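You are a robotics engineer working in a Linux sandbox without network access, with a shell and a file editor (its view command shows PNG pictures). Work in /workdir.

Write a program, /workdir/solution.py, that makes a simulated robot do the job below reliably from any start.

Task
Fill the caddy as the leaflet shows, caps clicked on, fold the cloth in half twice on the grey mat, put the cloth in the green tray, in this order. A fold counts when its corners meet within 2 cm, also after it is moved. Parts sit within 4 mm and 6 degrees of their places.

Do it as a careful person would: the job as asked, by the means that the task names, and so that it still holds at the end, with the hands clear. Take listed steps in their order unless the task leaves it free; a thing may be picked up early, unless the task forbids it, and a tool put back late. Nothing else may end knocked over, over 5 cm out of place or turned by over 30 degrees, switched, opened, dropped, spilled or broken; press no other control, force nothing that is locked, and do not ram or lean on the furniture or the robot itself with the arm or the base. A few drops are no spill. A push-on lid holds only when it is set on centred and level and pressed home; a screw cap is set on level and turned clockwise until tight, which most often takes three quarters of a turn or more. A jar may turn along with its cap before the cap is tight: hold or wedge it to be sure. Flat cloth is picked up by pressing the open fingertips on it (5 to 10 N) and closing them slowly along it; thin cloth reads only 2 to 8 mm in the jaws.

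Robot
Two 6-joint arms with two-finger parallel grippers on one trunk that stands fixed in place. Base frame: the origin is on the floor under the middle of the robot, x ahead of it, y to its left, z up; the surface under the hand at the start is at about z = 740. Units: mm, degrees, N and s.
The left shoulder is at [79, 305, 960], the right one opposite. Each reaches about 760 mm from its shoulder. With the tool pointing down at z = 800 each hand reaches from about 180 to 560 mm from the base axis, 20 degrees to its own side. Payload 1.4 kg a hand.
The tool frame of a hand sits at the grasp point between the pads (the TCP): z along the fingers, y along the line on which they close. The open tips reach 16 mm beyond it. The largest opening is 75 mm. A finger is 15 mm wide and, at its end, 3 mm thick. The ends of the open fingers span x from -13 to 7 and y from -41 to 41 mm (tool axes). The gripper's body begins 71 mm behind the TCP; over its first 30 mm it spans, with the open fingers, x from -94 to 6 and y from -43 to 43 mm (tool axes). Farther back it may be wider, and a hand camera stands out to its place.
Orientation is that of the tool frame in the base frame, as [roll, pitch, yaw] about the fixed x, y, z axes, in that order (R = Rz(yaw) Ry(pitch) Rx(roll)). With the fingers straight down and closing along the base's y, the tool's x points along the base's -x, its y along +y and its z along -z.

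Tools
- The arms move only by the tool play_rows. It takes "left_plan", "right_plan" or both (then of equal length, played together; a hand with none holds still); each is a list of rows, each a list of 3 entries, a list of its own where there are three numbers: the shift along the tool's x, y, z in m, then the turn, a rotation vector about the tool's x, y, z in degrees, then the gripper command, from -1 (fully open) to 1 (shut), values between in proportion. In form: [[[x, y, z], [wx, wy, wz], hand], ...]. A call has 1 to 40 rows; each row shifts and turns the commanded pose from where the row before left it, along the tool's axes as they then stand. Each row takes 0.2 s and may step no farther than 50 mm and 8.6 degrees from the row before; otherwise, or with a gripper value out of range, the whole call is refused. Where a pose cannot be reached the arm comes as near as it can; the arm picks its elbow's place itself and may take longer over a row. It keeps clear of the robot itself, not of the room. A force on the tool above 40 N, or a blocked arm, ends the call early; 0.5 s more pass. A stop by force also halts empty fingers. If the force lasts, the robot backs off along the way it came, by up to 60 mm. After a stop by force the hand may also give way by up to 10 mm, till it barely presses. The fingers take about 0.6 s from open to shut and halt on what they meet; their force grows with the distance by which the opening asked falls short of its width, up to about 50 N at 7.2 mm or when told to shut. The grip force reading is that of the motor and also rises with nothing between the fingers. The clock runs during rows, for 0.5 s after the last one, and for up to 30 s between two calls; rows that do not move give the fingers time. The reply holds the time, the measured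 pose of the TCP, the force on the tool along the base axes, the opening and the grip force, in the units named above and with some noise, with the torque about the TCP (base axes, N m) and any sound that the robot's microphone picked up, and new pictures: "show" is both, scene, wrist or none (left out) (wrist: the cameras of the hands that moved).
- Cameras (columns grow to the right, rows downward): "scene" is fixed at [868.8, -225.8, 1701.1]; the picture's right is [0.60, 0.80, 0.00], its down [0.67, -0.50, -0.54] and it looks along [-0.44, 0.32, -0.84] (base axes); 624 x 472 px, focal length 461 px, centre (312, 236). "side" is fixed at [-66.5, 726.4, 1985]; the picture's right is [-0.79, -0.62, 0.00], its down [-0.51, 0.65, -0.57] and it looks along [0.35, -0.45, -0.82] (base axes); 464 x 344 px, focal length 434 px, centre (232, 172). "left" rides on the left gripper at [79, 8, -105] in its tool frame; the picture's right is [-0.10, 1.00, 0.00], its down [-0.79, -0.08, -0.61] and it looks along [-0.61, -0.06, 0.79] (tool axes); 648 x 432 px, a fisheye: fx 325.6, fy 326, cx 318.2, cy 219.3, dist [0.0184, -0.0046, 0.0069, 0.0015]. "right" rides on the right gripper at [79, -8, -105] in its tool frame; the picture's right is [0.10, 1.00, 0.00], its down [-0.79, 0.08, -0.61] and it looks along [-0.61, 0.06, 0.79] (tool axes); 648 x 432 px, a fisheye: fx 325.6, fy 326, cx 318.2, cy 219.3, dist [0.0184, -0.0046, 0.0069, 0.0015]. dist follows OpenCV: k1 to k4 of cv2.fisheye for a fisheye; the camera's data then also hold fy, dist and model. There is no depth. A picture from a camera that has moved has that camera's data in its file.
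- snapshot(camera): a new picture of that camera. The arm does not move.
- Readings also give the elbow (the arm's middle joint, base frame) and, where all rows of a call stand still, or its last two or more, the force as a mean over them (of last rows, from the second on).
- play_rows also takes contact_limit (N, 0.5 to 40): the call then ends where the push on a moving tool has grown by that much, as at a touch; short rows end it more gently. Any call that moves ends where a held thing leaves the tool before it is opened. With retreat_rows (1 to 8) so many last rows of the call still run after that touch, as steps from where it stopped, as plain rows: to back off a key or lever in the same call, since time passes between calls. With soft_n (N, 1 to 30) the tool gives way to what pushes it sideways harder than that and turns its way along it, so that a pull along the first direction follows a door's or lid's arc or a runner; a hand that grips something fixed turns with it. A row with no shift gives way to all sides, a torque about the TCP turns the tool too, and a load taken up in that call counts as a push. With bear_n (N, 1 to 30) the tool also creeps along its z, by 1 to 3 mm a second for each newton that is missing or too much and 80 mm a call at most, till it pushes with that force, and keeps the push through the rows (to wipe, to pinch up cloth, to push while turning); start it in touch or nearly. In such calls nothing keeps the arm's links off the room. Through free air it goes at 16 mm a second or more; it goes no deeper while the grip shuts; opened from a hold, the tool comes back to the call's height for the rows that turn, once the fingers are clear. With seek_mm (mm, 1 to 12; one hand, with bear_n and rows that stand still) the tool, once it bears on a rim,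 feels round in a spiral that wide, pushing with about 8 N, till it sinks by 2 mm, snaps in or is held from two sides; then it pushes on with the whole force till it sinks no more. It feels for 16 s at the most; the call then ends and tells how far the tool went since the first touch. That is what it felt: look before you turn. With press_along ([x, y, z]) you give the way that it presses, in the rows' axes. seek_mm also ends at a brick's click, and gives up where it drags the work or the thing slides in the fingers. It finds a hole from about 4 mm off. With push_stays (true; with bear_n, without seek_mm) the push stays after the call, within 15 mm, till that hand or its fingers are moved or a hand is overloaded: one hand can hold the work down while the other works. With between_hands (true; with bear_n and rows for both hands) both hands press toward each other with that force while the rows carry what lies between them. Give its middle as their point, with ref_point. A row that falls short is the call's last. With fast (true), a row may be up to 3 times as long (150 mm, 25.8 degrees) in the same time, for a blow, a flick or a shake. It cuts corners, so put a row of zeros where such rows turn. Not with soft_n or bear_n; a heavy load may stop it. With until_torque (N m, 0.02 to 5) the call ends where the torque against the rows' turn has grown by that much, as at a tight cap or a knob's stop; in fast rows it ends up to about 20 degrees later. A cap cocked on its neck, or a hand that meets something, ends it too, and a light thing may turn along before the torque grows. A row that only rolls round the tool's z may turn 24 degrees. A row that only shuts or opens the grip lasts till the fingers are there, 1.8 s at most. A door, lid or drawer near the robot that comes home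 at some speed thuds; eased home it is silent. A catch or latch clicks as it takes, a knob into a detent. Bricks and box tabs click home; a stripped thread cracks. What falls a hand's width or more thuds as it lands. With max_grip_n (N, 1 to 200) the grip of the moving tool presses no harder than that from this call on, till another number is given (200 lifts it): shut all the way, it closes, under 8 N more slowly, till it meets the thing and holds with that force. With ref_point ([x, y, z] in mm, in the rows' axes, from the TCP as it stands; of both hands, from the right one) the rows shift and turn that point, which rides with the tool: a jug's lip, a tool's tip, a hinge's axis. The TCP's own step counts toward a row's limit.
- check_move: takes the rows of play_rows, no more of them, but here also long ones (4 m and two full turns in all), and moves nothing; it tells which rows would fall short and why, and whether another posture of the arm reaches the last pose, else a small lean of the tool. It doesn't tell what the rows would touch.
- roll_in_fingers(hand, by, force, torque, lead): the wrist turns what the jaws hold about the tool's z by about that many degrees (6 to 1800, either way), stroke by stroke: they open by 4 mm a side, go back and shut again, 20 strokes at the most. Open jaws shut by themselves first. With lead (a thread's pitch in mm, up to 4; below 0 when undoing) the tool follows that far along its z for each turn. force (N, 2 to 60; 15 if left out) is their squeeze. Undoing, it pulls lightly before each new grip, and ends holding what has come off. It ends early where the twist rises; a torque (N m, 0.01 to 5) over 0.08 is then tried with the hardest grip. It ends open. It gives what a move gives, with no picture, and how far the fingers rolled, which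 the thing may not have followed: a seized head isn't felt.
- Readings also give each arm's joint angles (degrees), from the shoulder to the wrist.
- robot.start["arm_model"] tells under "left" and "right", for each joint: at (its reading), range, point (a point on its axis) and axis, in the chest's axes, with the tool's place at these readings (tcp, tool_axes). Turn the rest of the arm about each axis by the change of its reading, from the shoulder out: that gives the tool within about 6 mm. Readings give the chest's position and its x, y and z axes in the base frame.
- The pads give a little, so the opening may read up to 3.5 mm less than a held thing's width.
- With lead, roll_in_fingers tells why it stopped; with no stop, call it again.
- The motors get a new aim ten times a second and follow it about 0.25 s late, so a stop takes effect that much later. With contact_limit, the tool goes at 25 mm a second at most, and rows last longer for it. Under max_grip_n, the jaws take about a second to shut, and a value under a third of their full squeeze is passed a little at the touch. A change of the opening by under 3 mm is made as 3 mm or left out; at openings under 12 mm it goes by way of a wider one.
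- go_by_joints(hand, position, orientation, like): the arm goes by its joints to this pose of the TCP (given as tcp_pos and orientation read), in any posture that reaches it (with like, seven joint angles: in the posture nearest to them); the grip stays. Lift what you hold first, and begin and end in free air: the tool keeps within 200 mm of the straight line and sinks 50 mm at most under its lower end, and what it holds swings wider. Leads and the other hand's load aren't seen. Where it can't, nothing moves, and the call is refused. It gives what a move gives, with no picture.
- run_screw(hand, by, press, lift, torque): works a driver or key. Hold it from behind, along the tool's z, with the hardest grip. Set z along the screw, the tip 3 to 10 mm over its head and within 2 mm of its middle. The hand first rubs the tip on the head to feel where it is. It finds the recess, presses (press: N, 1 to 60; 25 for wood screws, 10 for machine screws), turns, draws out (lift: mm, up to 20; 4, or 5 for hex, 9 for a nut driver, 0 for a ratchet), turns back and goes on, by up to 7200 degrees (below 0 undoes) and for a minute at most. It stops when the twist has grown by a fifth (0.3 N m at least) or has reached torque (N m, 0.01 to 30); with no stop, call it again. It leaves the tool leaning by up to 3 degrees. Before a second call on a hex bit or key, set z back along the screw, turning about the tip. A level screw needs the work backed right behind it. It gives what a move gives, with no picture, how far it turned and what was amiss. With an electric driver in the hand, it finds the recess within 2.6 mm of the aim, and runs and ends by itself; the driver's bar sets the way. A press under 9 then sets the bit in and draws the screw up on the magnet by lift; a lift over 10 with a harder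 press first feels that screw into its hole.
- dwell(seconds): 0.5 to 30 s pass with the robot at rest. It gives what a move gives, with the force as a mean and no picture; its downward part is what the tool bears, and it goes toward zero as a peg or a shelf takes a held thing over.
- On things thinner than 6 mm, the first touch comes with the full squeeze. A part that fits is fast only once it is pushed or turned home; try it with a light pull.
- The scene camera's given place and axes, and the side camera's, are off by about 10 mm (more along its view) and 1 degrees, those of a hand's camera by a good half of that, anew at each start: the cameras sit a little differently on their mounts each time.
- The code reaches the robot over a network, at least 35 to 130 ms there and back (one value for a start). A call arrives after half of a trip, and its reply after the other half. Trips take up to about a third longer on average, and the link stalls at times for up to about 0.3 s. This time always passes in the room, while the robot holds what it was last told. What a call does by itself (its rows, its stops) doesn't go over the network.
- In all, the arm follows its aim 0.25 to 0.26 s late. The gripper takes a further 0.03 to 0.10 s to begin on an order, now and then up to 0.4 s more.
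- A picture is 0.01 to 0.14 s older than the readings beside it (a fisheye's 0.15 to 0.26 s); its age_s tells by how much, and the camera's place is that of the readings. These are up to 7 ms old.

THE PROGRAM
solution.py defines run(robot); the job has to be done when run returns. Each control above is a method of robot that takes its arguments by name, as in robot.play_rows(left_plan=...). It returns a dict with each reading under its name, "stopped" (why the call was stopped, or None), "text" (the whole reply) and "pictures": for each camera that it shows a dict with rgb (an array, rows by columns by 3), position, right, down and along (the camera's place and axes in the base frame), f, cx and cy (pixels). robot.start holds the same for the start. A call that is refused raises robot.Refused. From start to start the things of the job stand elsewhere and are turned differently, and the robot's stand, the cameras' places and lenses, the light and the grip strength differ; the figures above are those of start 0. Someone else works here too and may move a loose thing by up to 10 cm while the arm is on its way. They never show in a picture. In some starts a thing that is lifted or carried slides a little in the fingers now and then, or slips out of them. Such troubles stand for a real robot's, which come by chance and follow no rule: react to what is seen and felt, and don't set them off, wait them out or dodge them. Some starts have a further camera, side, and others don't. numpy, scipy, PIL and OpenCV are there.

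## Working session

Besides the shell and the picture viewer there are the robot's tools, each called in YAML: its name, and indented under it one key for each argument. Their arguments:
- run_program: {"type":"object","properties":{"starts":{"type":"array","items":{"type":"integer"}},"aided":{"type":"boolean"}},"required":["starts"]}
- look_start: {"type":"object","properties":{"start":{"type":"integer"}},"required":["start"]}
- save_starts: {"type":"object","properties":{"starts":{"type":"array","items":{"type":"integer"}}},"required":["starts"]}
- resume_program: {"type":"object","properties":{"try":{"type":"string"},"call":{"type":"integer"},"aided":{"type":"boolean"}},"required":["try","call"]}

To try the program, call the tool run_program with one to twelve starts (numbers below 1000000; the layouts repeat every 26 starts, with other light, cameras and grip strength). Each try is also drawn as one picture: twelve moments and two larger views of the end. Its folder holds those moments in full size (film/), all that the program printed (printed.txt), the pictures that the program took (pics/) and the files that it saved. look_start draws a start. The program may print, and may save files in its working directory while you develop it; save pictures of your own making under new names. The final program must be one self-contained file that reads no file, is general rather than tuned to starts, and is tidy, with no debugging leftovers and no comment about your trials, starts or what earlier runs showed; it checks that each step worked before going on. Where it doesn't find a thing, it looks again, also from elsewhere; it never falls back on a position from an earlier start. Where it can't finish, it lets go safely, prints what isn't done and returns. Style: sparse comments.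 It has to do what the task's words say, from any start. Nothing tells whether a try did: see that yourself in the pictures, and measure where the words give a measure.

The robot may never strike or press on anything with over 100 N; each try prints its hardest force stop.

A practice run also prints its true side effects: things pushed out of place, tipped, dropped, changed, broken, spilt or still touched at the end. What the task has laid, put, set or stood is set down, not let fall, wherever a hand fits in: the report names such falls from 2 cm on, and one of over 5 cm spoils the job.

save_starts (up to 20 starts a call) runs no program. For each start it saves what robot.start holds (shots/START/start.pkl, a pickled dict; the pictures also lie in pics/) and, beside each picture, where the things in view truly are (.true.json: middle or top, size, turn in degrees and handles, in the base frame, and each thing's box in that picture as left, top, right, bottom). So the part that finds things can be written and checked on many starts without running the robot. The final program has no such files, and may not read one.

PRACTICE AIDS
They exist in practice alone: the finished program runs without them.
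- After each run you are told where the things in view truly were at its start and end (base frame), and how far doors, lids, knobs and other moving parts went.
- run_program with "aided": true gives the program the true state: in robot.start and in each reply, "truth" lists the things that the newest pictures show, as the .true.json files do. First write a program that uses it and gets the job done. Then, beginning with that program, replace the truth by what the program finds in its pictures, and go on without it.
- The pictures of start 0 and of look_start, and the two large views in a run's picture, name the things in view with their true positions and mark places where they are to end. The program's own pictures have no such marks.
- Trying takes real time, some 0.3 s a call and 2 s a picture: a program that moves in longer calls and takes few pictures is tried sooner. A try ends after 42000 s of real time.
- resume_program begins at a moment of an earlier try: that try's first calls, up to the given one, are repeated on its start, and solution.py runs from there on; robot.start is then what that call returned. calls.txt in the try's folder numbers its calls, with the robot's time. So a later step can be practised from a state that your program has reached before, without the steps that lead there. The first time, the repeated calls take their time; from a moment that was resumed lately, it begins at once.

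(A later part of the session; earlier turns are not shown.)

```bash
cd /workdir && cat > t167.py <<'E'
import glob,re,sys,numpy as np
rows=[]
for d in sorted(sum([glob.glob(f'runs/{p}_start*') for p in sys.argv[1:]],[])):
    try: L=[re.sub(r' +',' ',l).strip() for l in open(d+'/out.txt',errors='ignore')]
    except: continue
    n=re.search(r"'n': '?(\w+)",' '.join(L[:3])); n=n[1] if n else ''
    i=[k for k,l in enumerate(L) if l.startswith('FOLD_ONCE')]
    if not i: continue
    B=L[:i[0]]; L=L[i[0]:]; P=lambda l:[np.array(p.split(','),float) for p in l.split('|')[1:4] if p.count(',')==2]
    G=lambda t:[l for l in L if l.startswith(t)]
    if not G('laid') or 'SPREAD' not in G('laid')[0] or not G('FOLD_AGAIN'): continue
    op=[l for l in B if l.startswith('opened')]
    f1=P(L[0]); ra=G('raised'); a=P(ra[-1])[1]-f1[1]; b=P(G('laid')[0])[1]-P(ra[-1])[1]; c=P(G('FOLD_AGAIN')[0])[1]-P(G('laid')[0])[1]
    pc=G('pinch')[0].split(); end=[l for l in L if 'SPREAD' in l][-1]
    t=lambda p:'%d,%d'%tuple(p[:2])
    rows.append(((a+b)[:2].sum(),'V'+n,d[5:].replace('_start','.'),pc[1][0]+str(len(ra)),'opened',*[t(p) for p in P(op[0])[:2]],'F1',t(f1[0]),t(f1[1]),'top',L[0].split('top ')[1].split()[0],'raise',t(a),'peel',t(b),'even',t(c),'E',re.search(r'SPREAD (\d+)',end)[1]))
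rows.sort()
print(len(rows))
for r in rows[::-1][:int(30)]: print(*r[1:])
E
python3 t167.py '16[56]' 171 178 '18?'
```

```text
92
V 182.125 l1 opened 1,-5 -7,6 F1 1,-5 -7,6 top 20 raise 10,19 peel 5,-1 even 5,1 E 39
V 182.124 l1 opened -9,-6 -9,3 F1 -9,-6 -9,3 top 14 raise 8,13 peel 11,-4 even 1,-3 E 21
V 185.1013 l2 opened -6,-9 -10,0 F1 -6,-9 -10,0 top 14 raise 9,12 peel 2,3 even 5,-2 E 27
V 185.1023 l1 opened -7,-7 -11,0 F1 -7,-7 -11,0 top 15 raise 9,13 peel 3,0 even 2,-2 E 21
V 166.83 r1 opened -9,-9 -10,3 F1 -9,-9 -10,3 top 16 raise 6,8 peel 4,6 even 3,-7 E 14
V 182.127 r2 opened -10,-4 -10,4 F1 -10,-4 -10,4 top 17 raise 11,10 peel 1,0 even 6,-2 E 15
V 165.27 r1 opened 1,-2 -4,3 F1 1,-2 -4,3 top 9 raise 3,5 peel 14,0 even 0,-1 E 27
V 171.1000 l1 opened -7,-6 -5,4 F1 -7,-6 -5,4 top 12 raise 4,8 peel 3,5 even 2,-2 E 5
V 166.87 l2 opened -10,-10 -12,4 F1 -10,-10 -12,4 top 15 raise 11,7 peel 2,0 even 3,-4 E 17
V 185.1015 r2 opened -10,-6 -11,5 F1 -10,-6 -11,5 top 14 raise 8,9 peel 0,0 even 5,-4 E 249
V 182.126 r1 opened -7,-6 -12,1 F1 -7,-6 -12,1 top 16 raise 5,6 peel 4,2 even 0,-1 E 13
V0 183.1005 l1 opened -9,-7 -11,-2 F1 -9,-7 -11,-2 top 14 raise 7,8 peel 1,0 even 1,-2 E 20
V 178.1012 r1 opened -8,-8 -11,3 F1 -8,-8 -11,3 top 15 raise 11,6 peel 0,-1 even 3,-3 E 15
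V 165.59 l2 opened -5,-9 -12,-2 F1 -5,-9 -12,-2 top 15 raise 5,5 peel 5,0 even 0,0 E 8
V 171.1001 l2 opened -10,-11 -12,1 F1 -10,-11 -12,1 top 15 raise 6,5 peel 1,1 even 3,-2 E 9
V3 183.1013 l2 opened -9,-7 -11,0 F1 -9,-7 -11,0 top 15 raise 4,4 peel 5,-1 even 2,-2 E 8
V 171.1008 l1 opened -6,-8 -7,5 F1 -6,-8 -7,5 top 14 raise 4,6 peel 1,1 even 4,-5 E 20
V 165.76 r1 opened -9,-11 -10,0 F1 -9,-11 -10,1 top 19 raise 6,4 peel 2,0 even 2,-15 E 33
V 165.51 l1 opened -9,-8 -15,3 F1 -9,-8 -15,3 top 15 raise 7,6 peel 2,-3 even 3,-2 E 10
V3 184.1015 r1 opened -8,-6 -11,3 F1 -8,-6 -11,3 top 14 raise 6,7 peel 0,-2 even 6,-4 E 16
V 182.121 l1 opened -11,-7 -12,2 F1 -11,-7 -12,2 top 17 raise 4,3 peel 4,0 even 1,-4 E 7
V 181.98 l1 opened 10,1 -10,30 F1 2,-2 -13,17 top 24 raise 2,4 peel 3,2 even 12,-9 E 14
V 181.95 l1 opened -7,-9 -10,0 F1 -7,-9 -10,0 top 14 raise 3,5 peel 2,1 even 0,0 E 8
V 166.80 l2 opened -13,-7 -11,5 F1 -13,-7 -11,5 top 32 raise 7,7 peel 3,-6 even 2,-2 E 15
V 165.1025 l2 opened -11,-6 -11,0 F1 -11,-6 -11,0 top 16 raise 5,4 peel 3,-1 even 1,-1 E 9
V 178.1019 r1 opened -11,-7 -8,4 F1 -11,-7 -8,4 top 15 raise 2,2 peel 4,2 even 4,-2 E 14
V 166.82 l2 opened -8,-8 -11,-1 F1 -8,-8 -11,-1 top 33 raise 3,4 peel 1,2 even 3,-3 E 6
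V 165.73 l2 opened -10,-9 -12,-1 F1 -10,-9 -12,-1 top 16 raise 7,5 peel 6,-8 even 0,-1 E 11
V 165.38 l2 opened -7,-7 -7,5 F1 -7,-7 -7,5 top 13 raise 5,5 peel 1,-1 even 3,-4 E 35
V1 184.1022 l1 opened -5,-10 -11,2 F1 -5,-10 -11,2 top 13 raise 5,5 peel -1,0 even 6,-6 E 13
```

```bash
cd /workdir
cat > tmp/e.py <<'E'
from ed import *
f='src/m_cloth.py'
sub(f,"""            persist(self.carry, {arm: [down.shifted(22 * UP + 5 * way), self.holding(arm, level(arm.grasp + 42 * way, MAT + 38), way)]}, 12)
""","""            self.tell('scooped')  # dev
            persist(self.carry, {arm: [down.shifted(22 * UP + K('r0', 5) * way), self.holding(arm, level(arm.grasp + K('r1', 42) * way, MAT + K('r2', 38)), way)]}, 12)
""")
sub(f,"K('deep', (35, 39, 44, 50))","K('deep', (35.5, 38, 44, 50))")
sub(f,"rot(2, -yaw) @ across)]}, 12); self.shot('via'); self.tell('via')  # dev","rot(2, -yaw) @ across)]}, 12); self.tell('via')  # dev")
sub(f,"        if K('film', 0): self.shot('via'); self.tell('via')  # dev\n","        if K('film', 0): self.tell('via')  # dev\n")
E
PYTHONPATH=. python3 tmp/e.py
cat > tmp/V.py <<'E'
T=[(-70,55,80,-35),(-40,25,72,-45),(-15,10,40,-45)]
A=dict(r0=3,r1=20,r2=62,peel=[(-178,80,68,40),(-130,95,64,5)]+T,n='A',film=1)
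B=dict(r0=2,r1=16,r2=62,peel=[(-215,35,100,45),(-170,65,105,35),(-125,75,95,5)]+T,n='B',film=1)
print({(1013,1015,1000,1008,1019,1005):A,(1023,1012,1001,1022,1025,1020):B})
E
./var.sh none "$(python3 tmp/V.py)" dbg cdbg cgo
```

```text
(no output)
```

run_program:
  starts: [1013,1015,1000,1008,1019,1005,1023,1012,1001,1022,1025,1020]
  aided: true

```text
start 1013: the program ran to its end; ended at 324 s after 146 calls; force stops 0; side effects: none; picture: runs/186_start1013/film.png
truly, at the start (base frame, mm): marker caddy middle [531.0, 236.0, 763.0], turned -93.0 degrees; black marker middle [373.0, 347.0, 755.0], turned -90.0 degrees; blue marker middle [373.0, 435.0, 755.0], turned -90.0 degrees; red marker middle [373.0, 305.0, 755.0], turned -90.0 degrees; green marker middle [373.0, 391.0, 755.0], turned -90.0 degrees; board eraser middle [633.0, 394.0, 755.0], turned -176.0 degrees; board spray bottle middle [641.0, 237.0, 798.0], turned -132.0 degrees; black marker cap middle [423.0, 211.0, 750.0], turned -44.0 degrees; blue marker cap middle [662.0, 304.0, 750.0], turned 117.0 degrees; red marker cap middle [472.0, 390.0, 750.0], turned 93.0 degrees; green marker cap middle [269.0, 402.0, 750.0], turned 58.0 degrees; cloth middle [486.0, -24.0, 744.0], its own corners [[313.0, 106.0, 743.0], [355.0, -197.0, 743.0], [659.0, -149.0, 743.0], [619.0, 137.0, 743.0]], 99% lying open; grey mat top [484.0, -55.0, 742.0], turned -90.0 degrees; tray top [612.0, -365.0, 744.0], turned -86.0 degrees
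truly, at the end (base frame, mm): marker caddy middle [531.0, 236.0, 763.0], turned -93.0 degrees; black marker middle [373.0, 347.0, 755.0], turned -90.0 degrees; blue marker middle [373.0, 435.0, 755.0], turned -90.0 degrees; red marker middle [373.0, 305.0, 755.0], turned -90.0 degrees; green marker middle [373.0, 391.0, 755.0], turned -90.0 degrees; board eraser middle [633.0, 394.0, 755.0], turned -176.0 degrees; board spray bottle middle [641.0, 237.0, 798.0], turned -132.0 degrees; black marker cap middle [423.0, 211.0, 750.0], turned -44.0 degrees; blue marker cap middle [662.0, 304.0, 750.0], turned 117.0 degrees; red marker cap middle [472.0, 390.0, 750.0], turned 93.0 degrees; green marker cap middle [269.0, 402.0, 750.0], turned 58.0 degrees; cloth middle [600.0, -388.0, 748.0], its own corners [[678.0, -457.0, 747.0], [676.0, -452.0, 746.0], [674.0, -454.0, 745.0], [680.0, -454.0, 754.0]], 26% lying open; grey mat top [484.0, -55.0, 742.0], turned -90.0 degrees; tray top [594.0, -373.0, 744.0], turned -88.0 degrees
calls 146 real 541

start 1015: the program ran to its end; ended at 591 s after 274 calls; force stops 0; side effects: none; picture: runs/186_start1015/film.png
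truly, at the start (base frame, mm): marker caddy middle [689.0, 77.0, 763.0], turned -174.0 degrees; black marker middle [473.0, 147.0, 755.0], turned -90.0 degrees; blue marker middle [473.0, 235.0, 755.0], turned -90.0 degrees; red marker middle [473.0, 105.0, 755.0], turned -90.0 degrees; green marker middle [473.0, 191.0, 755.0], turned -90.0 degrees; board eraser middle [657.0, 225.0, 755.0], turned -103.0 degrees; board spray bottle middle [375.0, -120.0, 798.0], turned -109.0 degrees; black marker cap middle [454.0, 25.0, 750.0], turned 161.0 degrees; blue marker cap middle [392.0, -14.0, 750.0], turned -91.0 degrees; red marker cap middle [631.0, -65.0, 752.0], turned -139.0 degrees; green marker cap middle [362.0, 231.0, 750.0], turned 118.0 degrees; cloth middle [613.0, -254.0, 744.0], its own corners [[433.0, -133.0, 743.0], [491.0, -433.0, 743.0], [792.0, -370.0, 741.0], [738.0, -86.0, 743.0]], 99% lying open; grey mat top [584.0, -255.0, 742.0], turned -90.0 degrees; tray top [654.0, -588.0, 744.0], turned -84.0 degrees
truly, at the end (base frame, mm): marker caddy middle [689.0, 77.0, 763.0], turned -174.0 degrees; black marker middle [473.0, 147.0, 755.0], turned -90.0 degrees; blue marker middle [473.0, 235.0, 755.0], turned -90.0 degrees; red marker middle [473.0, 105.0, 755.0], turned -90.0 degrees; green marker middle [473.0, 191.0, 755.0], turned -90.0 degrees; board eraser middle [657.0, 225.0, 755.0], turned -103.0 degrees; board spray bottle middle [626.0, 92.0, 804.0], turned -120.0 degrees; black marker cap middle [454.0, 25.0, 750.0], turned 161.0 degrees; blue marker cap middle [392.0, -14.0, 750.0], turned -91.0 degrees; red marker cap middle [631.0, -65.0, 752.0], turned -139.0 degrees; green marker cap middle [362.0, 231.0, 750.0], turned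 118.0 degrees; cloth middle [634.0, -597.0, 755.0], its own corners [[693.0, -685.0, 749.0], [685.0, -680.0, 745.0], [695.0, -675.0, 745.0], [693.0, -680.0, 758.0]], 21% lying open; grey mat top [584.0, -255.0, 742.0], turned -90.0 degrees; tray top [632.0, -589.0, 744.0], turned -96.0 degrees
calls 274 real 849

start 1000: the program ran to its end; ended at 572 s after 251 calls; force stops 0; side effects: none; picture: runs/186_start1000/film.png
truly, at the start (base frame, mm): marker caddy middle [571.0, 362.0, 763.0], turned -6.0 degrees; black marker middle [423.0, 497.0, 755.0], turned -90.0 degrees; blue marker middle [423.0, 585.0, 755.0], turned -90.0 degrees; red marker middle [423.0, 455.0, 755.0], turned -90.0 degrees; green marker middle [423.0, 541.0, 755.0], turned -90.0 degrees; board eraser middle [563.0, 501.0, 755.0], turned -7.0 degrees; board spray bottle middle [325.0, 233.0, 798.0], turned 72.0 degrees; black marker cap middle [327.0, 352.0, 750.0], turned 163.0 degrees; blue marker cap middle [429.0, 307.0, 750.0], turned -158.0 degrees; red marker cap middle [325.0, 452.0, 750.0], turned -124.0 degrees; green marker cap middle [723.0, 469.0, 750.0], turned -174.0 degrees; cloth middle [534.0, 95.0, 744.0], its own corners [[363.0, 227.0, 743.0], [400.0, -76.0, 743.0], [705.0, -32.0, 743.0], [670.0, 253.0, 743.0]], 99% lying open; grey mat top [534.0, 95.0, 742.0], turned -90.0 degrees; tray top [695.0, -223.0, 744.0], turned -107.0 degrees
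truly, at the end (base frame, mm): marker caddy middle [571.0, 362.0, 763.0], turned -6.0 degrees; black marker middle [423.0, 497.0, 755.0], turned -90.0 degrees; blue marker middle [423.0, 585.0, 755.0], turned -90.0 degrees; red marker middle [423.0, 455.0, 755.0], turned -90.0 degrees; green marker middle [423.0, 541.0, 755.0], turned -90.0 degrees; board eraser middle [563.0, 501.0, 755.0], turned -7.0 degrees; board spray bottle middle [628.0, 336.0, 804.0], turned 17.0 degrees; black marker cap middle [327.0, 352.0, 750.0], turned 163.0 degrees; blue marker cap middle [429.0, 307.0, 750.0], turned -158.0 degrees; red marker cap middle [325.0, 452.0, 750.0], turned -124.0 degrees; green marker cap middle [723.0, 469.0, 750.0], turned -174.0 degrees; cloth middle [673.0, -239.0, 748.0], its own corners [[721.0, -325.0, 753.0], [721.0, -328.0, 753.0], [726.0, -329.0, 746.0], [723.0, -324.0, 754.0]], 27% lying open; grey mat top [534.0, 95.0, 742.0], turned -90.0 degrees; tray top [674.0, -224.0, 744.0], turned -107.0 degrees
calls 251 real 826

start 1008: the program ran to its end; ended at 456 s after 230 calls; force stops 0; side effects: none; picture: runs/186_start1008/film.png
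truly, at the start (base frame, mm): marker caddy middle [478.0, 255.0, 763.0], turned -85.0 degrees; black marker middle [323.0, 347.0, 755.0], turned -90.0 degrees; blue marker middle [323.0, 435.0, 755.0], turned -90.0 degrees; red marker middle [323.0, 305.0, 755.0], turned -90.0 degrees; green marker middle [323.0, 391.0, 755.0], turned -90.0 degrees; board eraser middle [468.0, 405.0, 755.0], turned 8.0 degrees; board spray bottle middle [364.0, 215.0, 798.0], turned -176.0 degrees; black marker cap middle [289.0, 151.0, 750.0], turned 169.0 degrees; blue marker cap middle [383.0, 150.0, 750.0], turned 16.0 degrees; red marker cap middle [564.0, 329.0, 750.0], turned -90.0 degrees; green marker cap middle [579.0, 263.0, 750.0], turned -129.0 degrees; cloth middle [396.0, -65.0, 744.0], its own corners [[214.0, 51.0, 741.0], [278.0, -247.0, 743.0], [578.0, -176.0, 743.0], [517.0, 106.0, 743.0]], 99% lying open; grey mat top [434.0, -55.0, 742.0], turned -90.0 degrees; tray top [592.0, -380.0, 744.0], turned -102.0 degrees
truly, at the end (base frame, mm): marker caddy middle [478.0, 255.0, 763.0], turned -85.0 degrees; black marker middle [323.0, 347.0, 755.0], turned -90.0 degrees; blue marker middle [323.0, 435.0, 755.0], turned -90.0 degrees; red marker middle [323.0, 305.0, 755.0], turned -90.0 degrees; green marker middle [323.0, 391.0, 755.0], turned -90.0 degrees; board eraser middle [468.0, 405.0, 755.0], turned 8.0 degrees; board spray bottle middle [465.0, 195.0, 804.0], turned -163.0 degrees; black marker cap middle [289.0, 151.0, 750.0], turned 169.0 degrees; blue marker cap middle [383.0, 150.0, 750.0], turned 16.0 degrees; red marker cap middle [564.0, 329.0, 750.0], turned -90.0 degrees; green marker cap middle [579.0, 263.0, 750.0], turned -129.0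 degrees; cloth middle [595.0, -393.0, 748.0], its own corners [[656.0, -474.0, 756.0], [656.0, -475.0, 754.0], [654.0, -470.0, 745.0], [656.0, -467.0, 754.0]], 26% lying open; grey mat top [434.0, -55.0, 742.0], turned -90.0 degrees; tray top [592.0, -380.0, 744.0], turned -102.0 degrees
calls 230 real 700

start 1019: the program ran to its end; ended at 498 s after 254 calls; force stops 0; side effects: none; picture: runs/186_start1019/film.png
truly, at the start (base frame, mm): marker caddy middle [531.0, 163.0, 764.0], turned -99.0 degrees; black marker middle [323.0, 297.0, 755.0], turned -90.0 degrees; blue marker middle [323.0, 385.0, 755.0], turned -90.0 degrees; red marker middle [323.0, 255.0, 755.0], turned -90.0 degrees; green marker middle [323.0, 341.0, 755.0], turned -90.0 degrees; board eraser middle [517.0, 336.0, 755.0], turned -20.0 degrees; board spray bottle middle [419.0, 202.0, 798.0], turned -156.0 degrees; black marker cap middle [343.0, 101.0, 751.0], turned 99.0 degrees; blue marker cap middle [231.0, 158.0, 750.0], turned -84.0 degrees; red marker cap middle [426.0, 338.0, 750.0], turned -93.0 degrees; green marker cap middle [353.0, 176.0, 750.0], turned -27.0 degrees; cloth middle [416.0, -91.0, 744.0], its own corners [[245.0, 42.0, 743.0], [282.0, -262.0, 743.0], [587.0, -219.0, 743.0], [552.0, 67.0, 746.0]], 99% lying open; grey mat top [434.0, -105.0, 742.0], turned -90.0 degrees; tray top [625.0, -400.0, 744.0], turned -85.0 degrees
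truly, at the end (base frame, mm): marker caddy middle [531.0, 163.0, 764.0], turned -99.0 degrees; black marker middle [323.0, 297.0, 755.0], turned -90.0 degrees; blue marker middle [323.0, 385.0, 755.0], turned -90.0 degrees; red marker middle [323.0, 255.0, 755.0], turned -90.0 degrees; green marker middle [323.0, 341.0, 755.0], turned -90.0 degrees; board eraser middle [517.0, 336.0, 755.0], turned -20.0 degrees; board spray bottle middle [419.0, 202.0, 798.0], turned -156.0 degrees; black marker cap middle [343.0, 101.0, 751.0], turned 99.0 degrees; blue marker cap middle [231.0, 158.0, 750.0], turned -84.0 degrees; red marker cap middle [426.0, 338.0, 750.0], turned -93.0 degrees; green marker cap middle [353.0, 176.0, 750.0], turned -27.0 degrees; cloth middle [626.0, -421.0, 748.0], its own corners [[702.0, -486.0, 754.0], [702.0, -488.0, 753.0], [691.0, -492.0, 751.0], [705.0, -484.0, 756.0]], 26% lying open; grey mat top [434.0, -105.0, 742.0], turned -90.0 degrees; tray top [616.0, -408.0, 744.0], turned -86.0 degrees
calls 254 real 764

start 1005: the program ran to its end; ended at 382 s after 186 calls; force stops 0; side effects: none; picture: runs/186_start1005/film.png
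truly, at the start (base frame, mm): marker caddy middle [545.0, 237.0, 763.0], turned -96.0 degrees; black marker middle [373.0, 347.0, 755.0], turned -90.0 degrees; blue marker middle [373.0, 435.0, 755.0], turned -90.0 degrees; red marker middle [373.0, 305.0, 755.0], turned -90.0 degrees; green marker middle [373.0, 391.0, 755.0], turned -90.0 degrees; board eraser middle [605.0, 419.0, 755.0], turned 142.0 degrees; board spray bottle middle [338.0, 228.0, 798.0], turned -17.0 degrees; black marker cap middle [270.0, 293.0, 750.0], turned 165.0 degrees; blue marker cap middle [417.0, 198.0, 750.0], turned 142.0 degrees; red marker cap middle [645.0, 216.0, 750.0], turned 117.0 degrees; green marker cap middle [354.0, 155.0, 751.0], turned 98.0 degrees; cloth middle [521.0, -68.0, 744.0], its own corners [[337.0, 46.0, 743.0], [405.0, -252.0, 743.0], [704.0, -178.0, 741.0], [640.0, 104.0, 743.0]], 99% lying open; grey mat top [484.0, -55.0, 742.0], turned -90.0 degrees; tray top [549.0, -382.0, 744.0], turned -86.0 degrees
truly, at the end (base frame, mm): marker caddy middle [545.0, 237.0, 763.0], turned -96.0 degrees; black marker middle [373.0, 347.0, 755.0], turned -90.0 degrees; blue marker middle [373.0, 435.0, 755.0], turned -90.0 degrees; red marker middle [373.0, 305.0, 755.0], turned -90.0 degrees; green marker middle [373.0, 391.0, 755.0], turned -90.0 degrees; board eraser middle [605.0, 419.0, 755.0], turned 142.0 degrees; board spray bottle middle [338.0, 228.0, 798.0], turned -17.0 degrees; black marker cap middle [270.0, 293.0, 750.0], turned 165.0 degrees; blue marker cap middle [417.0, 198.0, 750.0], turned 142.0 degrees; red marker cap middle [645.0, 216.0, 750.0], turned 117.0 degrees; green marker cap middle [354.0, 155.0, 751.0], turned 98.0 degrees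; cloth middle [553.0, -395.0, 750.0], its own corners [[638.0, -455.0, 752.0], [624.0, -458.0, 745.0], [632.0, -455.0, 745.0], [639.0, -449.0, 751.0]], 27% lying open; grey mat top [484.0, -55.0, 742.0], turned -90.0 degrees; tray top [549.0, -382.0, 744.0], turned -86.0 degrees
calls 186 real 619

start 1023: the program ran to its end; ended at 457 s after 226 calls; force stops 0; side effects: none; picture: runs/186_start1023/film.png
truly, at the start (base frame, mm): marker caddy middle [582.0, 322.0, 763.0], turned 65.0 degrees; black marker middle [373.0, 397.0, 755.0], turned -90.0 degrees; blue marker middle [373.0, 485.0, 755.0], turned -90.0 degrees; red marker middle [373.0, 355.0, 755.0], turned -90.0 degrees; green marker middle [373.0, 441.0, 755.0], turned -90.0 degrees; board eraser middle [562.0, 470.0, 755.0], turned -5.0 degrees; board spray bottle middle [333.0, 272.0, 798.0], turned -104.0 degrees; black marker cap middle [276.0, 460.0, 750.0], turned 119.0 degrees; blue marker cap middle [436.0, 239.0, 750.0], turned 45.0 degrees; red marker cap middle [266.0, 327.0, 750.0], turned -142.0 degrees; green marker cap middle [263.0, 205.0, 750.0], turned -49.0 degrees; cloth middle [459.0, -14.0, 744.0], its own corners [[303.0, 136.0, 743.0], [307.0, -169.0, 743.0], [615.0, -159.0, 743.0], [611.0, 129.0, 743.0]], 100% lying open; grey mat top [484.0, -5.0, 742.0], turned -90.0 degrees; tray top [659.0, -333.0, 744.0], turned -99.0 degrees
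truly, at the end (base frame, mm): marker caddy middle [582.0, 322.0, 763.0], turned 65.0 degrees; black marker middle [373.0, 397.0, 755.0], turned -90.0 degrees; blue marker middle [373.0, 485.0, 755.0], turned -90.0 degrees; red marker middle [373.0, 355.0, 755.0], turned -90.0 degrees; green marker middle [373.0, 441.0, 755.0], turned -90.0 degrees; board eraser middle [562.0, 470.0, 755.0], turned -5.0 degrees; board spray bottle middle [333.0, 272.0, 798.0], turned -104.0 degrees; black marker cap middle [276.0, 460.0, 750.0], turned 119.0 degrees; blue marker cap middle [436.0, 239.0, 750.0], turned 45.0 degrees; red marker cap middle [266.0, 327.0, 750.0], turned -142.0 degrees; green marker cap middle [263.0, 205.0, 750.0], turned -49.0 degrees; cloth middle [652.0, -342.0, 748.0], its own corners [[718.0, -422.0, 750.0], [713.0, -417.0, 748.0], [715.0, -421.0, 745.0], [718.0, -422.0, 752.0]], 27% lying open; grey mat top [484.0, -5.0, 742.0], turned -90.0 degrees; tray top [645.0, -328.0, 744.0], turned -98.0 degrees
calls 226 real 666

start 1012: the program ran to its end; ended at 481 s after 242 calls; force stops 0; side effects: none; picture: runs/186_start1012/film.png
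truly, at the start (base frame, mm): marker caddy middle [494.0, 211.0, 763.0], turned -103.0 degrees; black marker middle [323.0, 297.0, 755.0], turned -90.0 degrees; blue marker middle [323.0, 385.0, 755.0], turned -90.0 degrees; red marker middle [323.0, 255.0, 755.0], turned -90.0 degrees; green marker middle [323.0, 341.0, 755.0], turned -90.0 degrees; board eraser middle [544.0, 371.0, 755.0], turned -23.0 degrees; board spray bottle middle [612.0, 156.0, 798.0], turned 4.0 degrees; black marker cap middle [314.0, 115.0, 750.0], turned 28.0 degrees; blue marker cap middle [235.0, 128.0, 750.0], turned -21.0 degrees; red marker cap middle [294.0, 151.0, 750.0], turned -113.0 degrees; green marker cap middle [276.0, 432.0, 750.0], turned -65.0 degrees; cloth middle [481.0, -129.0, 744.0], its own corners [[315.0, 10.0, 743.0], [340.0, -294.0, 743.0], [647.0, -263.0, 741.0], [623.0, 24.0, 743.0]], 99% lying open; grey mat top [434.0, -105.0, 742.0], turned -90.0 degrees; tray top [644.0, -424.0, 744.0], turned -105.0 degrees
truly, at the end (base frame, mm): marker caddy middle [494.0, 211.0, 763.0], turned -103.0 degrees; black marker middle [323.0, 297.0, 755.0], turned -90.0 degrees; blue marker middle [323.0, 385.0, 755.0], turned -90.0 degrees; red marker middle [323.0, 255.0, 755.0], turned -90.0 degrees; green marker middle [323.0, 341.0, 755.0], turned -90.0 degrees; board eraser middle [544.0, 371.0, 755.0], turned -23.0 degrees; board spray bottle middle [461.0, 158.0, 804.0], turned -120.0 degrees; black marker cap middle [314.0, 115.0, 750.0], turned 28.0 degrees; blue marker cap middle [235.0, 128.0, 750.0], turned -21.0 degrees; red marker cap middle [294.0, 151.0, 750.0], turned -113.0 degrees; green marker cap middle [276.0, 432.0, 750.0], turned -65.0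 degrees; cloth middle [630.0, -439.0, 749.0], its own corners [[683.0, -525.0, 758.0], [678.0, -522.0, 755.0], [674.0, -526.0, 754.0], [685.0, -525.0, 761.0]], 27% lying open; grey mat top [434.0, -105.0, 742.0], turned -90.0 degrees; tray top [624.0, -426.0, 744.0], turned -106.0 degrees
calls 242 real 679

start 1001: the program ran to its end; ended at 488 s after 222 calls; force stops 0; side effects: none; picture: runs/186_start1001/film.png
truly, at the start (base frame, mm): marker caddy middle [539.0, 350.0, 763.0], turned -90.0 degrees; black marker middle [373.0, 447.0, 755.0], turned -90.0 degrees; blue marker middle [373.0, 535.0, 755.0], turned -90.0 degrees; red marker middle [373.0, 405.0, 755.0], turned -90.0 degrees; green marker middle [373.0, 491.0, 755.0], turned -90.0 degrees; board eraser middle [590.0, 506.0, 755.0], turned 178.0 degrees; board spray bottle middle [324.0, 269.0, 798.0], turned -22.0 degrees; black marker cap middle [297.0, 352.0, 750.0], turned -135.0 degrees; blue marker cap middle [408.0, 255.0, 750.0], turned 131.0 degrees; red marker cap middle [680.0, 458.0, 750.0], turned -103.0 degrees; green marker cap middle [641.0, 355.0, 750.0], turned -53.0 degrees; cloth middle [471.0, 13.0, 744.0], its own corners [[302.0, 149.0, 743.0], [333.0, -155.0, 743.0], [639.0, -118.0, 743.0], [610.0, 169.0, 743.0]], 99% lying open; grey mat top [484.0, 45.0, 742.0], turned -90.0 degrees; tray top [588.0, -255.0, 744.0], turned -91.0 degrees
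truly, at the end (base frame, mm): marker caddy middle [539.0, 350.0, 763.0], turned -90.0 degrees; black marker middle [373.0, 447.0, 755.0], turned -90.0 degrees; blue marker middle [373.0, 535.0, 755.0], turned -90.0 degrees; red marker middle [373.0, 405.0, 755.0], turned -90.0 degrees; green marker middle [373.0, 491.0, 755.0], turned -90.0 degrees; board eraser middle [590.0, 506.0, 755.0], turned 178.0 degrees; board spray bottle middle [519.0, 291.0, 804.0], turned -8.0 degrees; black marker cap middle [297.0, 352.0, 750.0], turned -135.0 degrees; blue marker cap middle [408.0, 255.0, 750.0], turned 131.0 degrees; red marker cap middle [680.0, 458.0, 750.0], turned -103.0 degrees; green marker cap middle [641.0, 355.0, 750.0], turned -53.0 degrees; cloth middle [596.0, -278.0, 749.0], its own corners [[668.0, -351.0, 751.0], [662.0, -348.0, 748.0], [663.0, -350.0, 745.0], [667.0, -350.0, 752.0]], 27% lying open; grey mat top [484.0, 45.0, 742.0], turned -90.0 degrees; tray top [585.0, -261.0, 744.0], turned -92.0 degrees
calls 222 real 675

start 1022: the program ran to its end; ended at 370 s after 169 calls; force stops 0; side effects: none; picture: runs/186_start1022/film.png
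truly, at the start (base frame, mm): marker caddy middle [509.0, 365.0, 763.0], turned -87.0 degrees; black marker middle [373.0, 447.0, 755.0], turned -90.0 degrees; blue marker middle [373.0, 535.0, 755.0], turned -90.0 degrees; red marker middle [373.0, 405.0, 755.0], turned -90.0 degrees; green marker middle [373.0, 491.0, 755.0], turned -90.0 degrees; board eraser middle [637.0, 502.0, 755.0], turned -116.0 degrees; board spray bottle middle [415.0, 343.0, 798.0], turned -106.0 degrees; black marker cap middle [613.0, 318.0, 750.0], turned 94.0 degrees; blue marker cap middle [420.0, 271.0, 750.0], turned -88.0 degrees; red marker cap middle [431.0, 579.0, 750.0], turned -26.0 degrees; green marker cap middle [342.0, 284.0, 750.0], turned -119.0 degrees; cloth middle [509.0, 49.0, 744.0], its own corners [[362.0, 208.0, 743.0], [348.0, -97.0, 743.0], [656.0, -105.0, 743.0], [670.0, 183.0, 743.0]], 98% lying open; grey mat top [484.0, 45.0, 742.0], turned -90.0 degrees; tray top [582.0, -289.0, 744.0], turned -89.0 degrees
truly, at the end (base frame, mm): marker caddy middle [509.0, 365.0, 763.0], turned -87.0 degrees; black marker middle [373.0, 447.0, 755.0], turned -90.0 degrees; blue marker middle [373.0, 535.0, 755.0], turned -90.0 degrees; red marker middle [373.0, 405.0, 755.0], turned -90.0 degrees; green marker middle [373.0, 491.0, 755.0], turned -90.0 degrees; board eraser middle [637.0, 502.0, 755.0], turned -116.0 degrees; board spray bottle middle [415.0, 343.0, 798.0], turned -106.0 degrees; black marker cap middle [613.0, 318.0, 750.0], turned 94.0 degrees; blue marker cap middle [420.0, 271.0, 750.0], turned -88.0 degrees; red marker cap middle [431.0, 579.0, 750.0], turned -26.0 degrees; green marker cap middle [342.0, 284.0, 750.0], turned -119.0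 degrees; cloth middle [597.0, -299.0, 748.0], its own corners [[670.0, -370.0, 747.0], [667.0, -373.0, 747.0], [666.0, -370.0, 745.0], [669.0, -371.0, 755.0]], 26% lying open; grey mat top [484.0, 45.0, 742.0], turned -90.0 degrees; tray top [582.0, -289.0, 744.0], turned -89.0 degrees
calls 169 real 631

start 1025: the program ran to its end; ended at 572 s after 269 calls; force stops 0; side effects: none; picture: runs/186_start1025/film.png
truly, at the start (base frame, mm): marker caddy middle [539.0, 300.0, 763.0], turned -90.0 degrees; black marker middle [373.0, 397.0, 755.0], turned -90.0 degrees; blue marker middle [373.0, 485.0, 755.0], turned -90.0 degrees; red marker middle [373.0, 355.0, 755.0], turned -90.0 degrees; green marker middle [373.0, 441.0, 755.0], turned -90.0 degrees; board eraser middle [629.0, 298.0, 755.0], turned -92.0 degrees; board spray bottle middle [408.0, 210.0, 798.0], turned -75.0 degrees; black marker cap middle [654.0, 428.0, 750.0], turned -149.0 degrees; blue marker cap middle [272.0, 336.0, 750.0], turned 53.0 degrees; red marker cap middle [321.0, 265.0, 750.0], turned 180.0 degrees; green marker cap middle [325.0, 205.0, 750.0], turned -41.0 degrees; cloth middle [458.0, 2.0, 744.0], its own corners [[303.0, 154.0, 743.0], [305.0, -152.0, 743.0], [613.0, -145.0, 743.0], [612.0, 144.0, 743.0]], 100% lying open; grey mat top [484.0, -5.0, 742.0], turned -90.0 degrees; tray top [663.0, -322.0, 744.0], turned -97.0 degrees
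truly, at the end (base frame, mm): marker caddy middle [539.0, 300.0, 763.0], turned -90.0 degrees; black marker middle [373.0, 397.0, 755.0], turned -90.0 degrees; blue marker middle [373.0, 485.0, 755.0], turned -90.0 degrees; red marker middle [373.0, 355.0, 755.0], turned -90.0 degrees; green marker middle [373.0, 441.0, 755.0], turned -90.0 degrees; board eraser middle [629.0, 298.0, 755.0], turned -92.0 degrees; board spray bottle middle [519.0, 240.0, 804.0], turned -119.0 degrees; black marker cap middle [654.0, 428.0, 750.0], turned -149.0 degrees; blue marker cap middle [272.0, 336.0, 750.0], turned 53.0 degrees; red marker cap middle [321.0, 265.0, 750.0], turned 180.0 degrees; green marker cap middle [325.0, 205.0, 750.0], turned -41.0 degrees; cloth middle [665.0, -334.0, 751.0], its own corners [[726.0, -411.0, 755.0], [728.0, -412.0, 755.0], [727.0, -412.0, 745.0], [729.0, -409.0, 756.0]], 25% lying open; grey mat top [484.0, -5.0, 742.0], turned -90.0 degrees; tray top [657.0, -322.0, 744.0], turned -96.0 degrees
calls 269 real 801

start 1020: the program ran to its end; ended at 786 s after 401 calls; force stops 0; side effects: none; picture: runs/186_start1020/film.png
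truly, at the start (base frame, mm): marker caddy middle [545.0, 317.0, 763.0], turned 88.0 degrees; black marker middle [323.0, 397.0, 755.0], turned -90.0 degrees; blue marker middle [323.0, 485.0, 755.0], turned -90.0 degrees; red marker middle [323.0, 355.0, 755.0], turned -90.0 degrees; green marker middle [323.0, 441.0, 755.0], turned -90.0 degrees; board eraser middle [494.0, 482.0, 755.0], turned 7.0 degrees; board spray bottle middle [415.0, 212.0, 798.0], turned 90.0 degrees; black marker cap middle [208.0, 421.0, 750.0], turned -66.0 degrees; blue marker cap middle [341.0, 232.0, 750.0], turned -174.0 degrees; red marker cap middle [415.0, 297.0, 750.0], turned -3.0 degrees; green marker cap middle [333.0, 305.0, 750.0], turned -129.0 degrees; cloth middle [410.0, 6.0, 744.0], its own corners [[239.0, 139.0, 743.0], [276.0, -165.0, 743.0], [581.0, -122.0, 743.0], [546.0, 165.0, 743.0]], 99% lying open; grey mat top [434.0, -5.0, 742.0], turned -90.0 degrees; tray top [505.0, -336.0, 744.0], turned -95.0 degrees
truly, at the end (base frame, mm): marker caddy middle [545.0, 317.0, 763.0], turned 88.0 degrees; black marker middle [323.0, 397.0, 755.0], turned -90.0 degrees; blue marker middle [323.0, 485.0, 755.0], turned -90.0 degrees; red marker middle [323.0, 355.0, 755.0], turned -90.0 degrees; green marker middle [323.0, 441.0, 755.0], turned -90.0 degrees; board eraser middle [494.0, 482.0, 755.0], turned 7.0 degrees; board spray bottle middle [568.0, 378.0, 804.0], turned 52.0 degrees; black marker cap middle [208.0, 421.0, 750.0], turned -66.0 degrees; blue marker cap middle [341.0, 232.0, 750.0], turned -174.0 degrees; red marker cap middle [415.0, 297.0, 750.0], turned -3.0 degrees; green marker cap middle [333.0, 305.0, 750.0], turned -129.0 degrees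; cloth middle [523.0, -339.0, 751.0], its own corners [[580.0, -406.0, 751.0], [585.0, -395.0, 758.0], [574.0, -421.0, 745.0], [585.0, -419.0, 761.0]], 26% lying open; grey mat top [434.0, -5.0, 742.0], turned -90.0 degrees; tray top [506.0, -336.0, 744.0], turned -95.0 degrees
calls 401 real 1119
```

```bash
cd /workdir && python3 t162.py 186; cat > t168.py <<'E'
import glob,re,sys,numpy as np
rows=[]
for d in sorted(sum([glob.glob(f'runs/{p}_start*') for p in sys.argv[1:]],[])):
    L=[re.sub(r' +',' ',l).strip() for l in open(d+'/out.txt',errors='ignore')]
    n=re.search(r"'n': '?(\w+)",' '.join(L[:3])); n=n[1] if n else ''
    i=[k for k,l in enumerate(L) if l.startswith('FOLD_ONCE')]
    if not i: continue
    L=L[i[0]:]; P=lambda l:[np.array(p.split(','),float) for p in l.split('|')[1:4] if p.count(',')==2]
    c=P(L[0])[1]
    rows.append('V'+n+' '+d[5:].replace('_start','.')+' '+' '.join(l[0]+'%d,%d'%tuple((P(l)[1]-c)[:2]) for l in L if re.match('scooped|raised|via|laid',l)))
print('\n'.join(sorted(rows)))
E
python3 t168.py 186; ./lg.sh 186_start1020 'site' 200 110 | sed 's/@c[^;]*;//g' | cut -c1-7000 | fold -w 220
```

```text
VA 186.1019 L5  r1 t6  F1  -8, -7|-10,  4 r -2,  1,  0 dc1   3,  5 up -12,  1, 6| -6,  0, 7|-25,  0, 9 F2  -6,  1, 5| -4, -1, 4| -6,  4, 8 11/ 7 E 17/16
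VA 186.1008 L20 l1 t21 F1  -8, -8| -9,  3 r -1,  0,  0 dc1  11, -2 up  -2, -2, 6|  4,  2, 6|-21, -1, 7 F2   0, -1, 6|  4,  2, 6| -4,  3, 7  9/ 8 E 12/ 8
VA 186.1015 L1  r1 t9  F1  -4, -8| -9,  1 r  6, -7, 19 dc1   4,  2 up  -2,  1, 3| -6, -1, 2|-16,  3,16 F2   3,  1, 3| -6, -1, 2| -2,  6,15 16/ 9 E 15/11
VA 186.1013 L25 l1 t30 F1  -9,-11|-11,  0 r  1, -2,  1 dc1   3,  2 up   0,  4, 5| -4, -5, 4| -2,  2,10 F2   0,  4, 5| -4, -5, 4| -2,  2,10 10/10 E 11/ 6
VA 186.1000 L12 l1 t15 F1  -4, -9|-12, -2 r  1, -2,  1 dc1   1,  0 up -16, -2, 3| -6,-10, 7|-25, -5, 9 F2  -7,  1, 4| -4,-10, 5| -8,  2, 8 13/13 E 10/ 6
VA 186.1005 L17 l1 t24 F1  -8, -9|-13,  0 r  0, -1,  1 dc1   0, -1 up  -6, -6, 1| -8,-10, 1|-23,  0, 9 F2   4,  2, 1| -6, -8, 1| -1,  4, 5 14/14 E 18/17
VB 186.1022 L8  l1 t12 F1  -7, -9|-10,  3 r  1, -2,  0 dc1   3,  1 up -13, -1, 6| -6, -2, 9|-23, -3,10 F2  -1,  1, 6| -1, -2, 5| -3,  3, 9 10/ 5 E 10/ 4
VB 186.1025 L11 l1 t18 F1  -8, -7|-10,  3 r -1,  0,  0 dc1   7,  1 up -11,  2, 5| -3,  0, 8|-23, -4, 9 F2  -5,  2, 6| -1, -1, 6| -6,  4, 9 11/ 7 E 12/ 4
VB 186.1001 L13 l1 t15 F1  -6, -8|-12,  2 r  0, -1,  0 dc1   2,  2 up -14,  1, 5| -7, -4, 6|-25, -1, 9 F2  -3,  4, 6| -6, -5, 5| -4,  4,10 12/10 E  8/ 7
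VB 186.1012 L24 r1 t6  F1  -8, -7|-10,  2 r -1,  1, -2 dc1   1,  1 up -16,  3, 4| -7, -6, 6|-26,  2, 8 F2  -2,  2, 5| -6, -6, 3|  0,  4, 7 12/11 E 13/11
VB 186.1023 L9  l1 t24 F1  -7, -9|-11,  1 r  0, -2,  0 dc1   0,  0 up  -6,  5, 4| -6, -7, 4|-23, -2, 9 F2   0,  3, 4| -5, -8, 3| -1,  1, 9 12/12 E  8/ 7
VB 186.1020 L6  l2 t15 F1   9,  7|  1, 22 r -2,  2, 19 dc1  -1,  9 up -13,-13, 2|-23, 21,13|-30, -8,12 F2   0,-16, 0|-16, 22,12| -7,  4, 9 43/41 E 31/28
VA 186.1000 s0,0 r0,0 v1,0 v1,0 v1,0 v1,0 v1,0 l1,0
VA 186.1005 s0,0 r0,0 v0,0 v0,0 v0,0 v0,0 v0,0 l0,-1
VA 186.1008 s5,6 r5,6 v5,6 v5,6 v5,6 v5,6 v5,6 l11,-2
VA 186.1013 s2,2 r2,2 v2,2 v2,2 v2,2 v2,2 v3,2 l3,2
VA 186.1015 s3,4 r3,4 v3,4 v3,4 v3,4 v3,4 v4,4 l4,2
VA 186.1019 s2,2 r2,2 v3,2 v3,2 v2,2 v2,2 v3,2 l3,5
VB 186.1001 s2,1 r2,1 v2,1 v2,1 v2,1 v2,1 v2,1 v2,1 l2,2
VB 186.1012 s0,0 r0,0 v0,0 v0,0 v0,0 v0,0 v0,0 v0,0 l1,1
VB 186.1020 s1,5 r-2,9 s-2,9 r-2,9 v-2,10 v-2,10 v-2,10 v-2,10 v-2,10 v-2,10 l-1,9
VB 186.1022 s1,0 r2,1 v2,1 v2,1 v2,1 v2,1 v2,1 v2,1 l3,1
VB 186.1023 s1,0 r1,0 v1,0 v1,0 v1,0 v1,0 v1,0 v1,0 l0,0
VB 186.1025 s2,1 r3,2 v3,2 v3,2 v3,2 v3,2 v3,2 v3,2 l7,1
 site [15 7] 2 left;drawn39,1 99 c3 112, 170, 1| -266, -17, 0| -307, -40, 0| 309 289 top 23 0.0 74.9 ;end left 112 c3 112, 170, 1| -266, -17, 0| -307, -40, 0| 309 289 top 23 35.0 74.9 err 0.9,-2.0; pin [31 -1]; pinch lef
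t tilt 1 z 0.8 1.0 -> 1.2 inner slid 2.4 opening 0.0;end right 123 c3 112, 170, 1| -259, -24, 0| -307, -40, 0| 302 289 top 23 0.0 38.0 err -0.8,1.0; pin [32 1]; pinch right tilt 4 z 1.4 1.4 -> 1.2 inner slid 5.1 opening 
2.7;end left 135 c3 112, 170, 1| -259, -24, 0| -284, -14, 0| 277 289 top 23 36.9 2.7 err -2.5,-0.3; pin [30 -1]; pinch left tilt 6 z 0.6 1.1 -> 1.2 inner slid 1.7 opening 0.0;end left 145 c3 112, 170, 1| -257, -24, 0| -2
84, -14, 0| 277 289 top 23 39.1 2.7 err -1.8,-0.5; pin [33 4]; pinch left tilt 7 z 0.5 1.0 -> 0.9 inner slid 5.3 opening 1.9; insets [23 28] [26 -28] span 264;far left 153 c3 9, 182, 1| -84, -53,231| -99, -7,233| 259 308
 top 246 1.5 2.7 err 2.7,1.3;far right 154 c3 9, 182, 1| -84, -53,231| -99, -7,233| 259 308 top 246 1.5 2.7 err 0.6,-2.2; at [12 183] [50 -125];far left 156 c3 -21, 170, 1| -128, -63,163| -161, -19,164| 258 307 top 179 1
.5 2.7 err 3.1,0.8;far right 157 c3 -21, 170, 1| -128, -63,163| -161, -19,164| 258 307 top 179 1.5 2.7 err 1.4,-2.0; at [-18 171] [35 -134];far left 159 c3 -21, 170, 1| -81, -47, 60| -85, 3, 62| 259 308 top 77 1.5 2.7 er
r 2.5,0.9;far right 160 c3 -21, 170, 1| -81, -47, 60| -85, 3, 62| 259 308 top 77 1.5 2.7 err 1.7,-0.1; at [-18 171] [33 -134];laid6 166 c3 -21, 170, 1| -22, -33, 6| -31, 14, 6| 261 308 top 30 1.5 2.7 ;opened 178 c3 -21, 
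170, 1| 25, -1, 12| -0, 41, 12| 262 308 top 30 42.2 42.2 ;above 182 c3 -21, 170, 1| 25, -1, 12| -0, 41, 12| 262 308 top 30 42.2 74.9 ; c21 [3 2] outmost [1 1] top [-15 19] [-23 34];above 197 c3 -21, 170, 1| 24, -2, 13| 1
, 24, 12| 278 308 top 28 42.2 74.9 ; c21 [3 2] outmost [4 4] top [-5 8] [-12 21];above 212 c3 -21, 170, 1| 25, -3, 13| 1, 20, 12| 281 308 top 29 42.2 74.9 ; c21 [3 2] outmost [3 4] top [-4 5] [-10 17];above 216 c3 -21, 1
70, 1| 25, -3, 13| 1, 20, 12| 281 308 top 29 74.9 74.9 ; c30 [2 -2] outmost [19 -18] top [-12 1] [11 -23];above 229 c3 -25, 167, 1| 18, 0, 14| 1, 20, 12| 284 306 top 30 74.9 74.9 ; c30 [7 -3] outmost [17 -12] top [-17 6]
 [10 -15];above 241 c3 -33, 162, 1| 9, 7, 13| 1, 22, 12| 286 302 top 29 74.9 74.9 ; c30 [16 -7] outmost [17 -6] top [-9 -3] [11 -3];FOLD_ONCE 243 c3 -33, 162, 1| 9, 7, 13| 1, 22, 12| 286 302 top 29 74.9 74.9 ;checkpoint 
243 fold-once;end left 246 c3 -33, 162, 1| 9, 7, 13| 1, 22, 12| 286 302 top 29 41.8 74.9 err 7.1,-0.7; pin [22 -14] [26 9]; pinch left tilt 12 z 0.5 4.3 -> 3.1 inner slid 7.5 opening 2.7;scooped 251 c3 -31, 162, 1| 2, -3
9, 21| 2, 27, 12| 238 302 top 27 2.7 74.9 ;raised 253 c3 -31, 162, 1| -10, -54, 79| -1, 31, 13| 232 302 top 80 2.7 74.9 ; blue 1.00 21;end left 259 c3 -31, 162, 1| 6, 14, 13| -1, 31, 13| 284 302 top 19 43.7 74.9 err 4.2,
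0.9; pin [40 8] [24 6]; pinch left tilt 10 z -0.2 2.8 -> 2.0 inner slid -1.4 opening 2.7;scooped 265 c3 -42, 145, 3| -1, 3, 17| -1, 31, 13| 261 288 top 20 2.7 74.9 ;raised 267 c3 -55, 130, 60| -2, 2, 19| -1, 31, 13| 259 
283 top 79 2.7 74.9 ; blue 0.00 21; inset -25 28 excess 4;via 268 c3 -79, 104, 98| -2, 1, 18| -1, 32, 12| 256 279 top 116 2.7 74.9 ;via 269 c3 -102, 53,104| -3, 1, 18| -1, 32, 12| 233 250 top 122 2.7 74.9 ;via 270 c3 -10
6, 5, 96| -3, -0, 18| -1, 32, 12| 202 216 top 114 2.7 74.9 ;via 271 c3 -75, -48, 81| -109, 80, 98| -1, 32, 12| -106, 83, 80| SPREAD 167 xy 135 top 99 2.7 74.9 ;via 272 c3 -43, -75, 73| -74, 54, 90| -1, 32, 12| -74, 57, 7
2| SPREAD 129 xy 93 top 91 2.7 74.9 ;via 273 c3 -21, -97, 42| -54, 33, 59| -1, 32, 12| -51, 36, 41| SPREAD 86 xy 63 top 60 2.7 74.9 ;laid15 274 c3 -9,-111, 9| -44, 16, 21| 0, 31, 13| -39, 22, 8| SPREAD 52 xy 47 top 31 2.
7 74.9 ;above 285 c3 2,-117, 13| -19, -0, 2| -1, 31, 13| -27, 16, 12| SPREAD 38 xy 36 top 30 42.2 74.9 ; c23 [3 2] outmost [1 2] top [-33 -3] [-32 -2];above 298 c3 17,-118, 11| -18, -1, 2| -1, 31, 13| -12, 16, 10| SPREAD
 38 xy 37 top 25 42.2 74.9 ; c23 [3 2] outmost [2 1] top [-18 6] [-19 6];above 311 c3 24,-123, 10| -13, -7, 0| 4, 28, 12| -5, 11, 9| SPREAD 41 xy 39 top 28 42.2 74.9 ; c23 [3 2] outmost [8 1] top [-9 7] [-10 6];above 323
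 c3 27,-126, 10| -11, -10, 0| 4, 27, 12| -2, 8, 9| SPREAD 42 xy 40 top 29 42.2 74.9 ; c23 [3 2] outmost [11 -1] top [-6 4] [-6 5];above 339 c3 27,-126, 10| -11, -11, 0| 4, 27, 12| -2, 8, 9| SPREAD 43 xy 41 top 29 42.2 74
.9 ; c23 [3 2] outmost [11 -1] top [-6 5] [-6 5];FOLD_AGAIN 341 c3 27,-126, 10| -11, -11, 0| 4, 27, 12| -2, 8, 9| SPREAD 43 xy 41 top 29 42.2 74.9 ;checkpoint 341 fold-again; refit tray 0.83 moved [6.3 1.6 -0] err [6.6 1
.1 -1.8];stack 347 c3 27,-126, 10| -11, -11, 0| 4, 27, 12| -2, 8, 9| SPREAD 43 xy 41 top 29 74.9 69.5 err 3.5,0.2 14.8,; pin [53 5] [38 7]; pinch right tilt 26 z 0.4 -0.6 -> -0.4 inner slid -31.2 opening 0.4;stack 360 c3
 30,-123, 13| -6, -8, 1| 5, 18, 12| 2, 1, 12| SPREAD 30 xy 28 top 37 74.9 70.3 err 10.5,-1.7 17.0,; pin [39 4] [29 4]; pinch right tilt 26 z 0.2 -1.1 -> -1.1 inner slid -28.7 opening 3.4;gripped 368 c3 26,-122, 14| 0, -1
, 0| -0, 17, 13| 0, 0, 13| SPREAD 22 xy 18 top 34 74.9 3.0 ;lifted 372 c3 6,-112, 82| -1, -1, 0| 5, 26, -4| -4, 3, 13| SPREAD 30 xy 28 top 86 74.9 2.3 ; blue 0.00 21; drape skew -15 tilt 42;down 375 c3 197,-390, 20| 6, 1
, 4| 8, 28, 13| 4, 5, 17| SPREAD 31 xy 29 top 34 74.9 1.9 ;freed 377 c3 203,-389, 28| 7, 9, 5| 7, 26, 13| 8, 4, 25| SPREAD 30 xy 27 top 28 74.9 27.7 ;aslant 383 c3 203,-389, 28| 7, 9, 5| 7, 26, 13| 8, 4, 25| SPREAD 30 xy
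 27 top 28 74.9 74.5 ; height 22 lag 6 -6 [1 14 6 26];patted 390 c3 204,-391, 19| 4, 16, 6| 7, 27, 13| 11, 4, 16| SPREAD 31 xy 28 top 27 74.9 0.0 ;aslant 396 c3 204,-391, 19| 4, 16, 6| 7, 27, 13| 11, 4, 16| SPREAD 31 xy 
28 top 27 74.9 74.9 ; height 17 lag 4 -4 [1 14 7 17]; refit tray 0.83 moved [-2.3 -0.7 1.2] err [3.3 0.3 -0.6];STOW 401 c3 204,-391, 19| 4, 16, 6| 7, 27, 13| 11, 4, 16| SPREAD 31 xy 28 top 27 74.9 74.9 ;checkpoint 401 st
ow;
```

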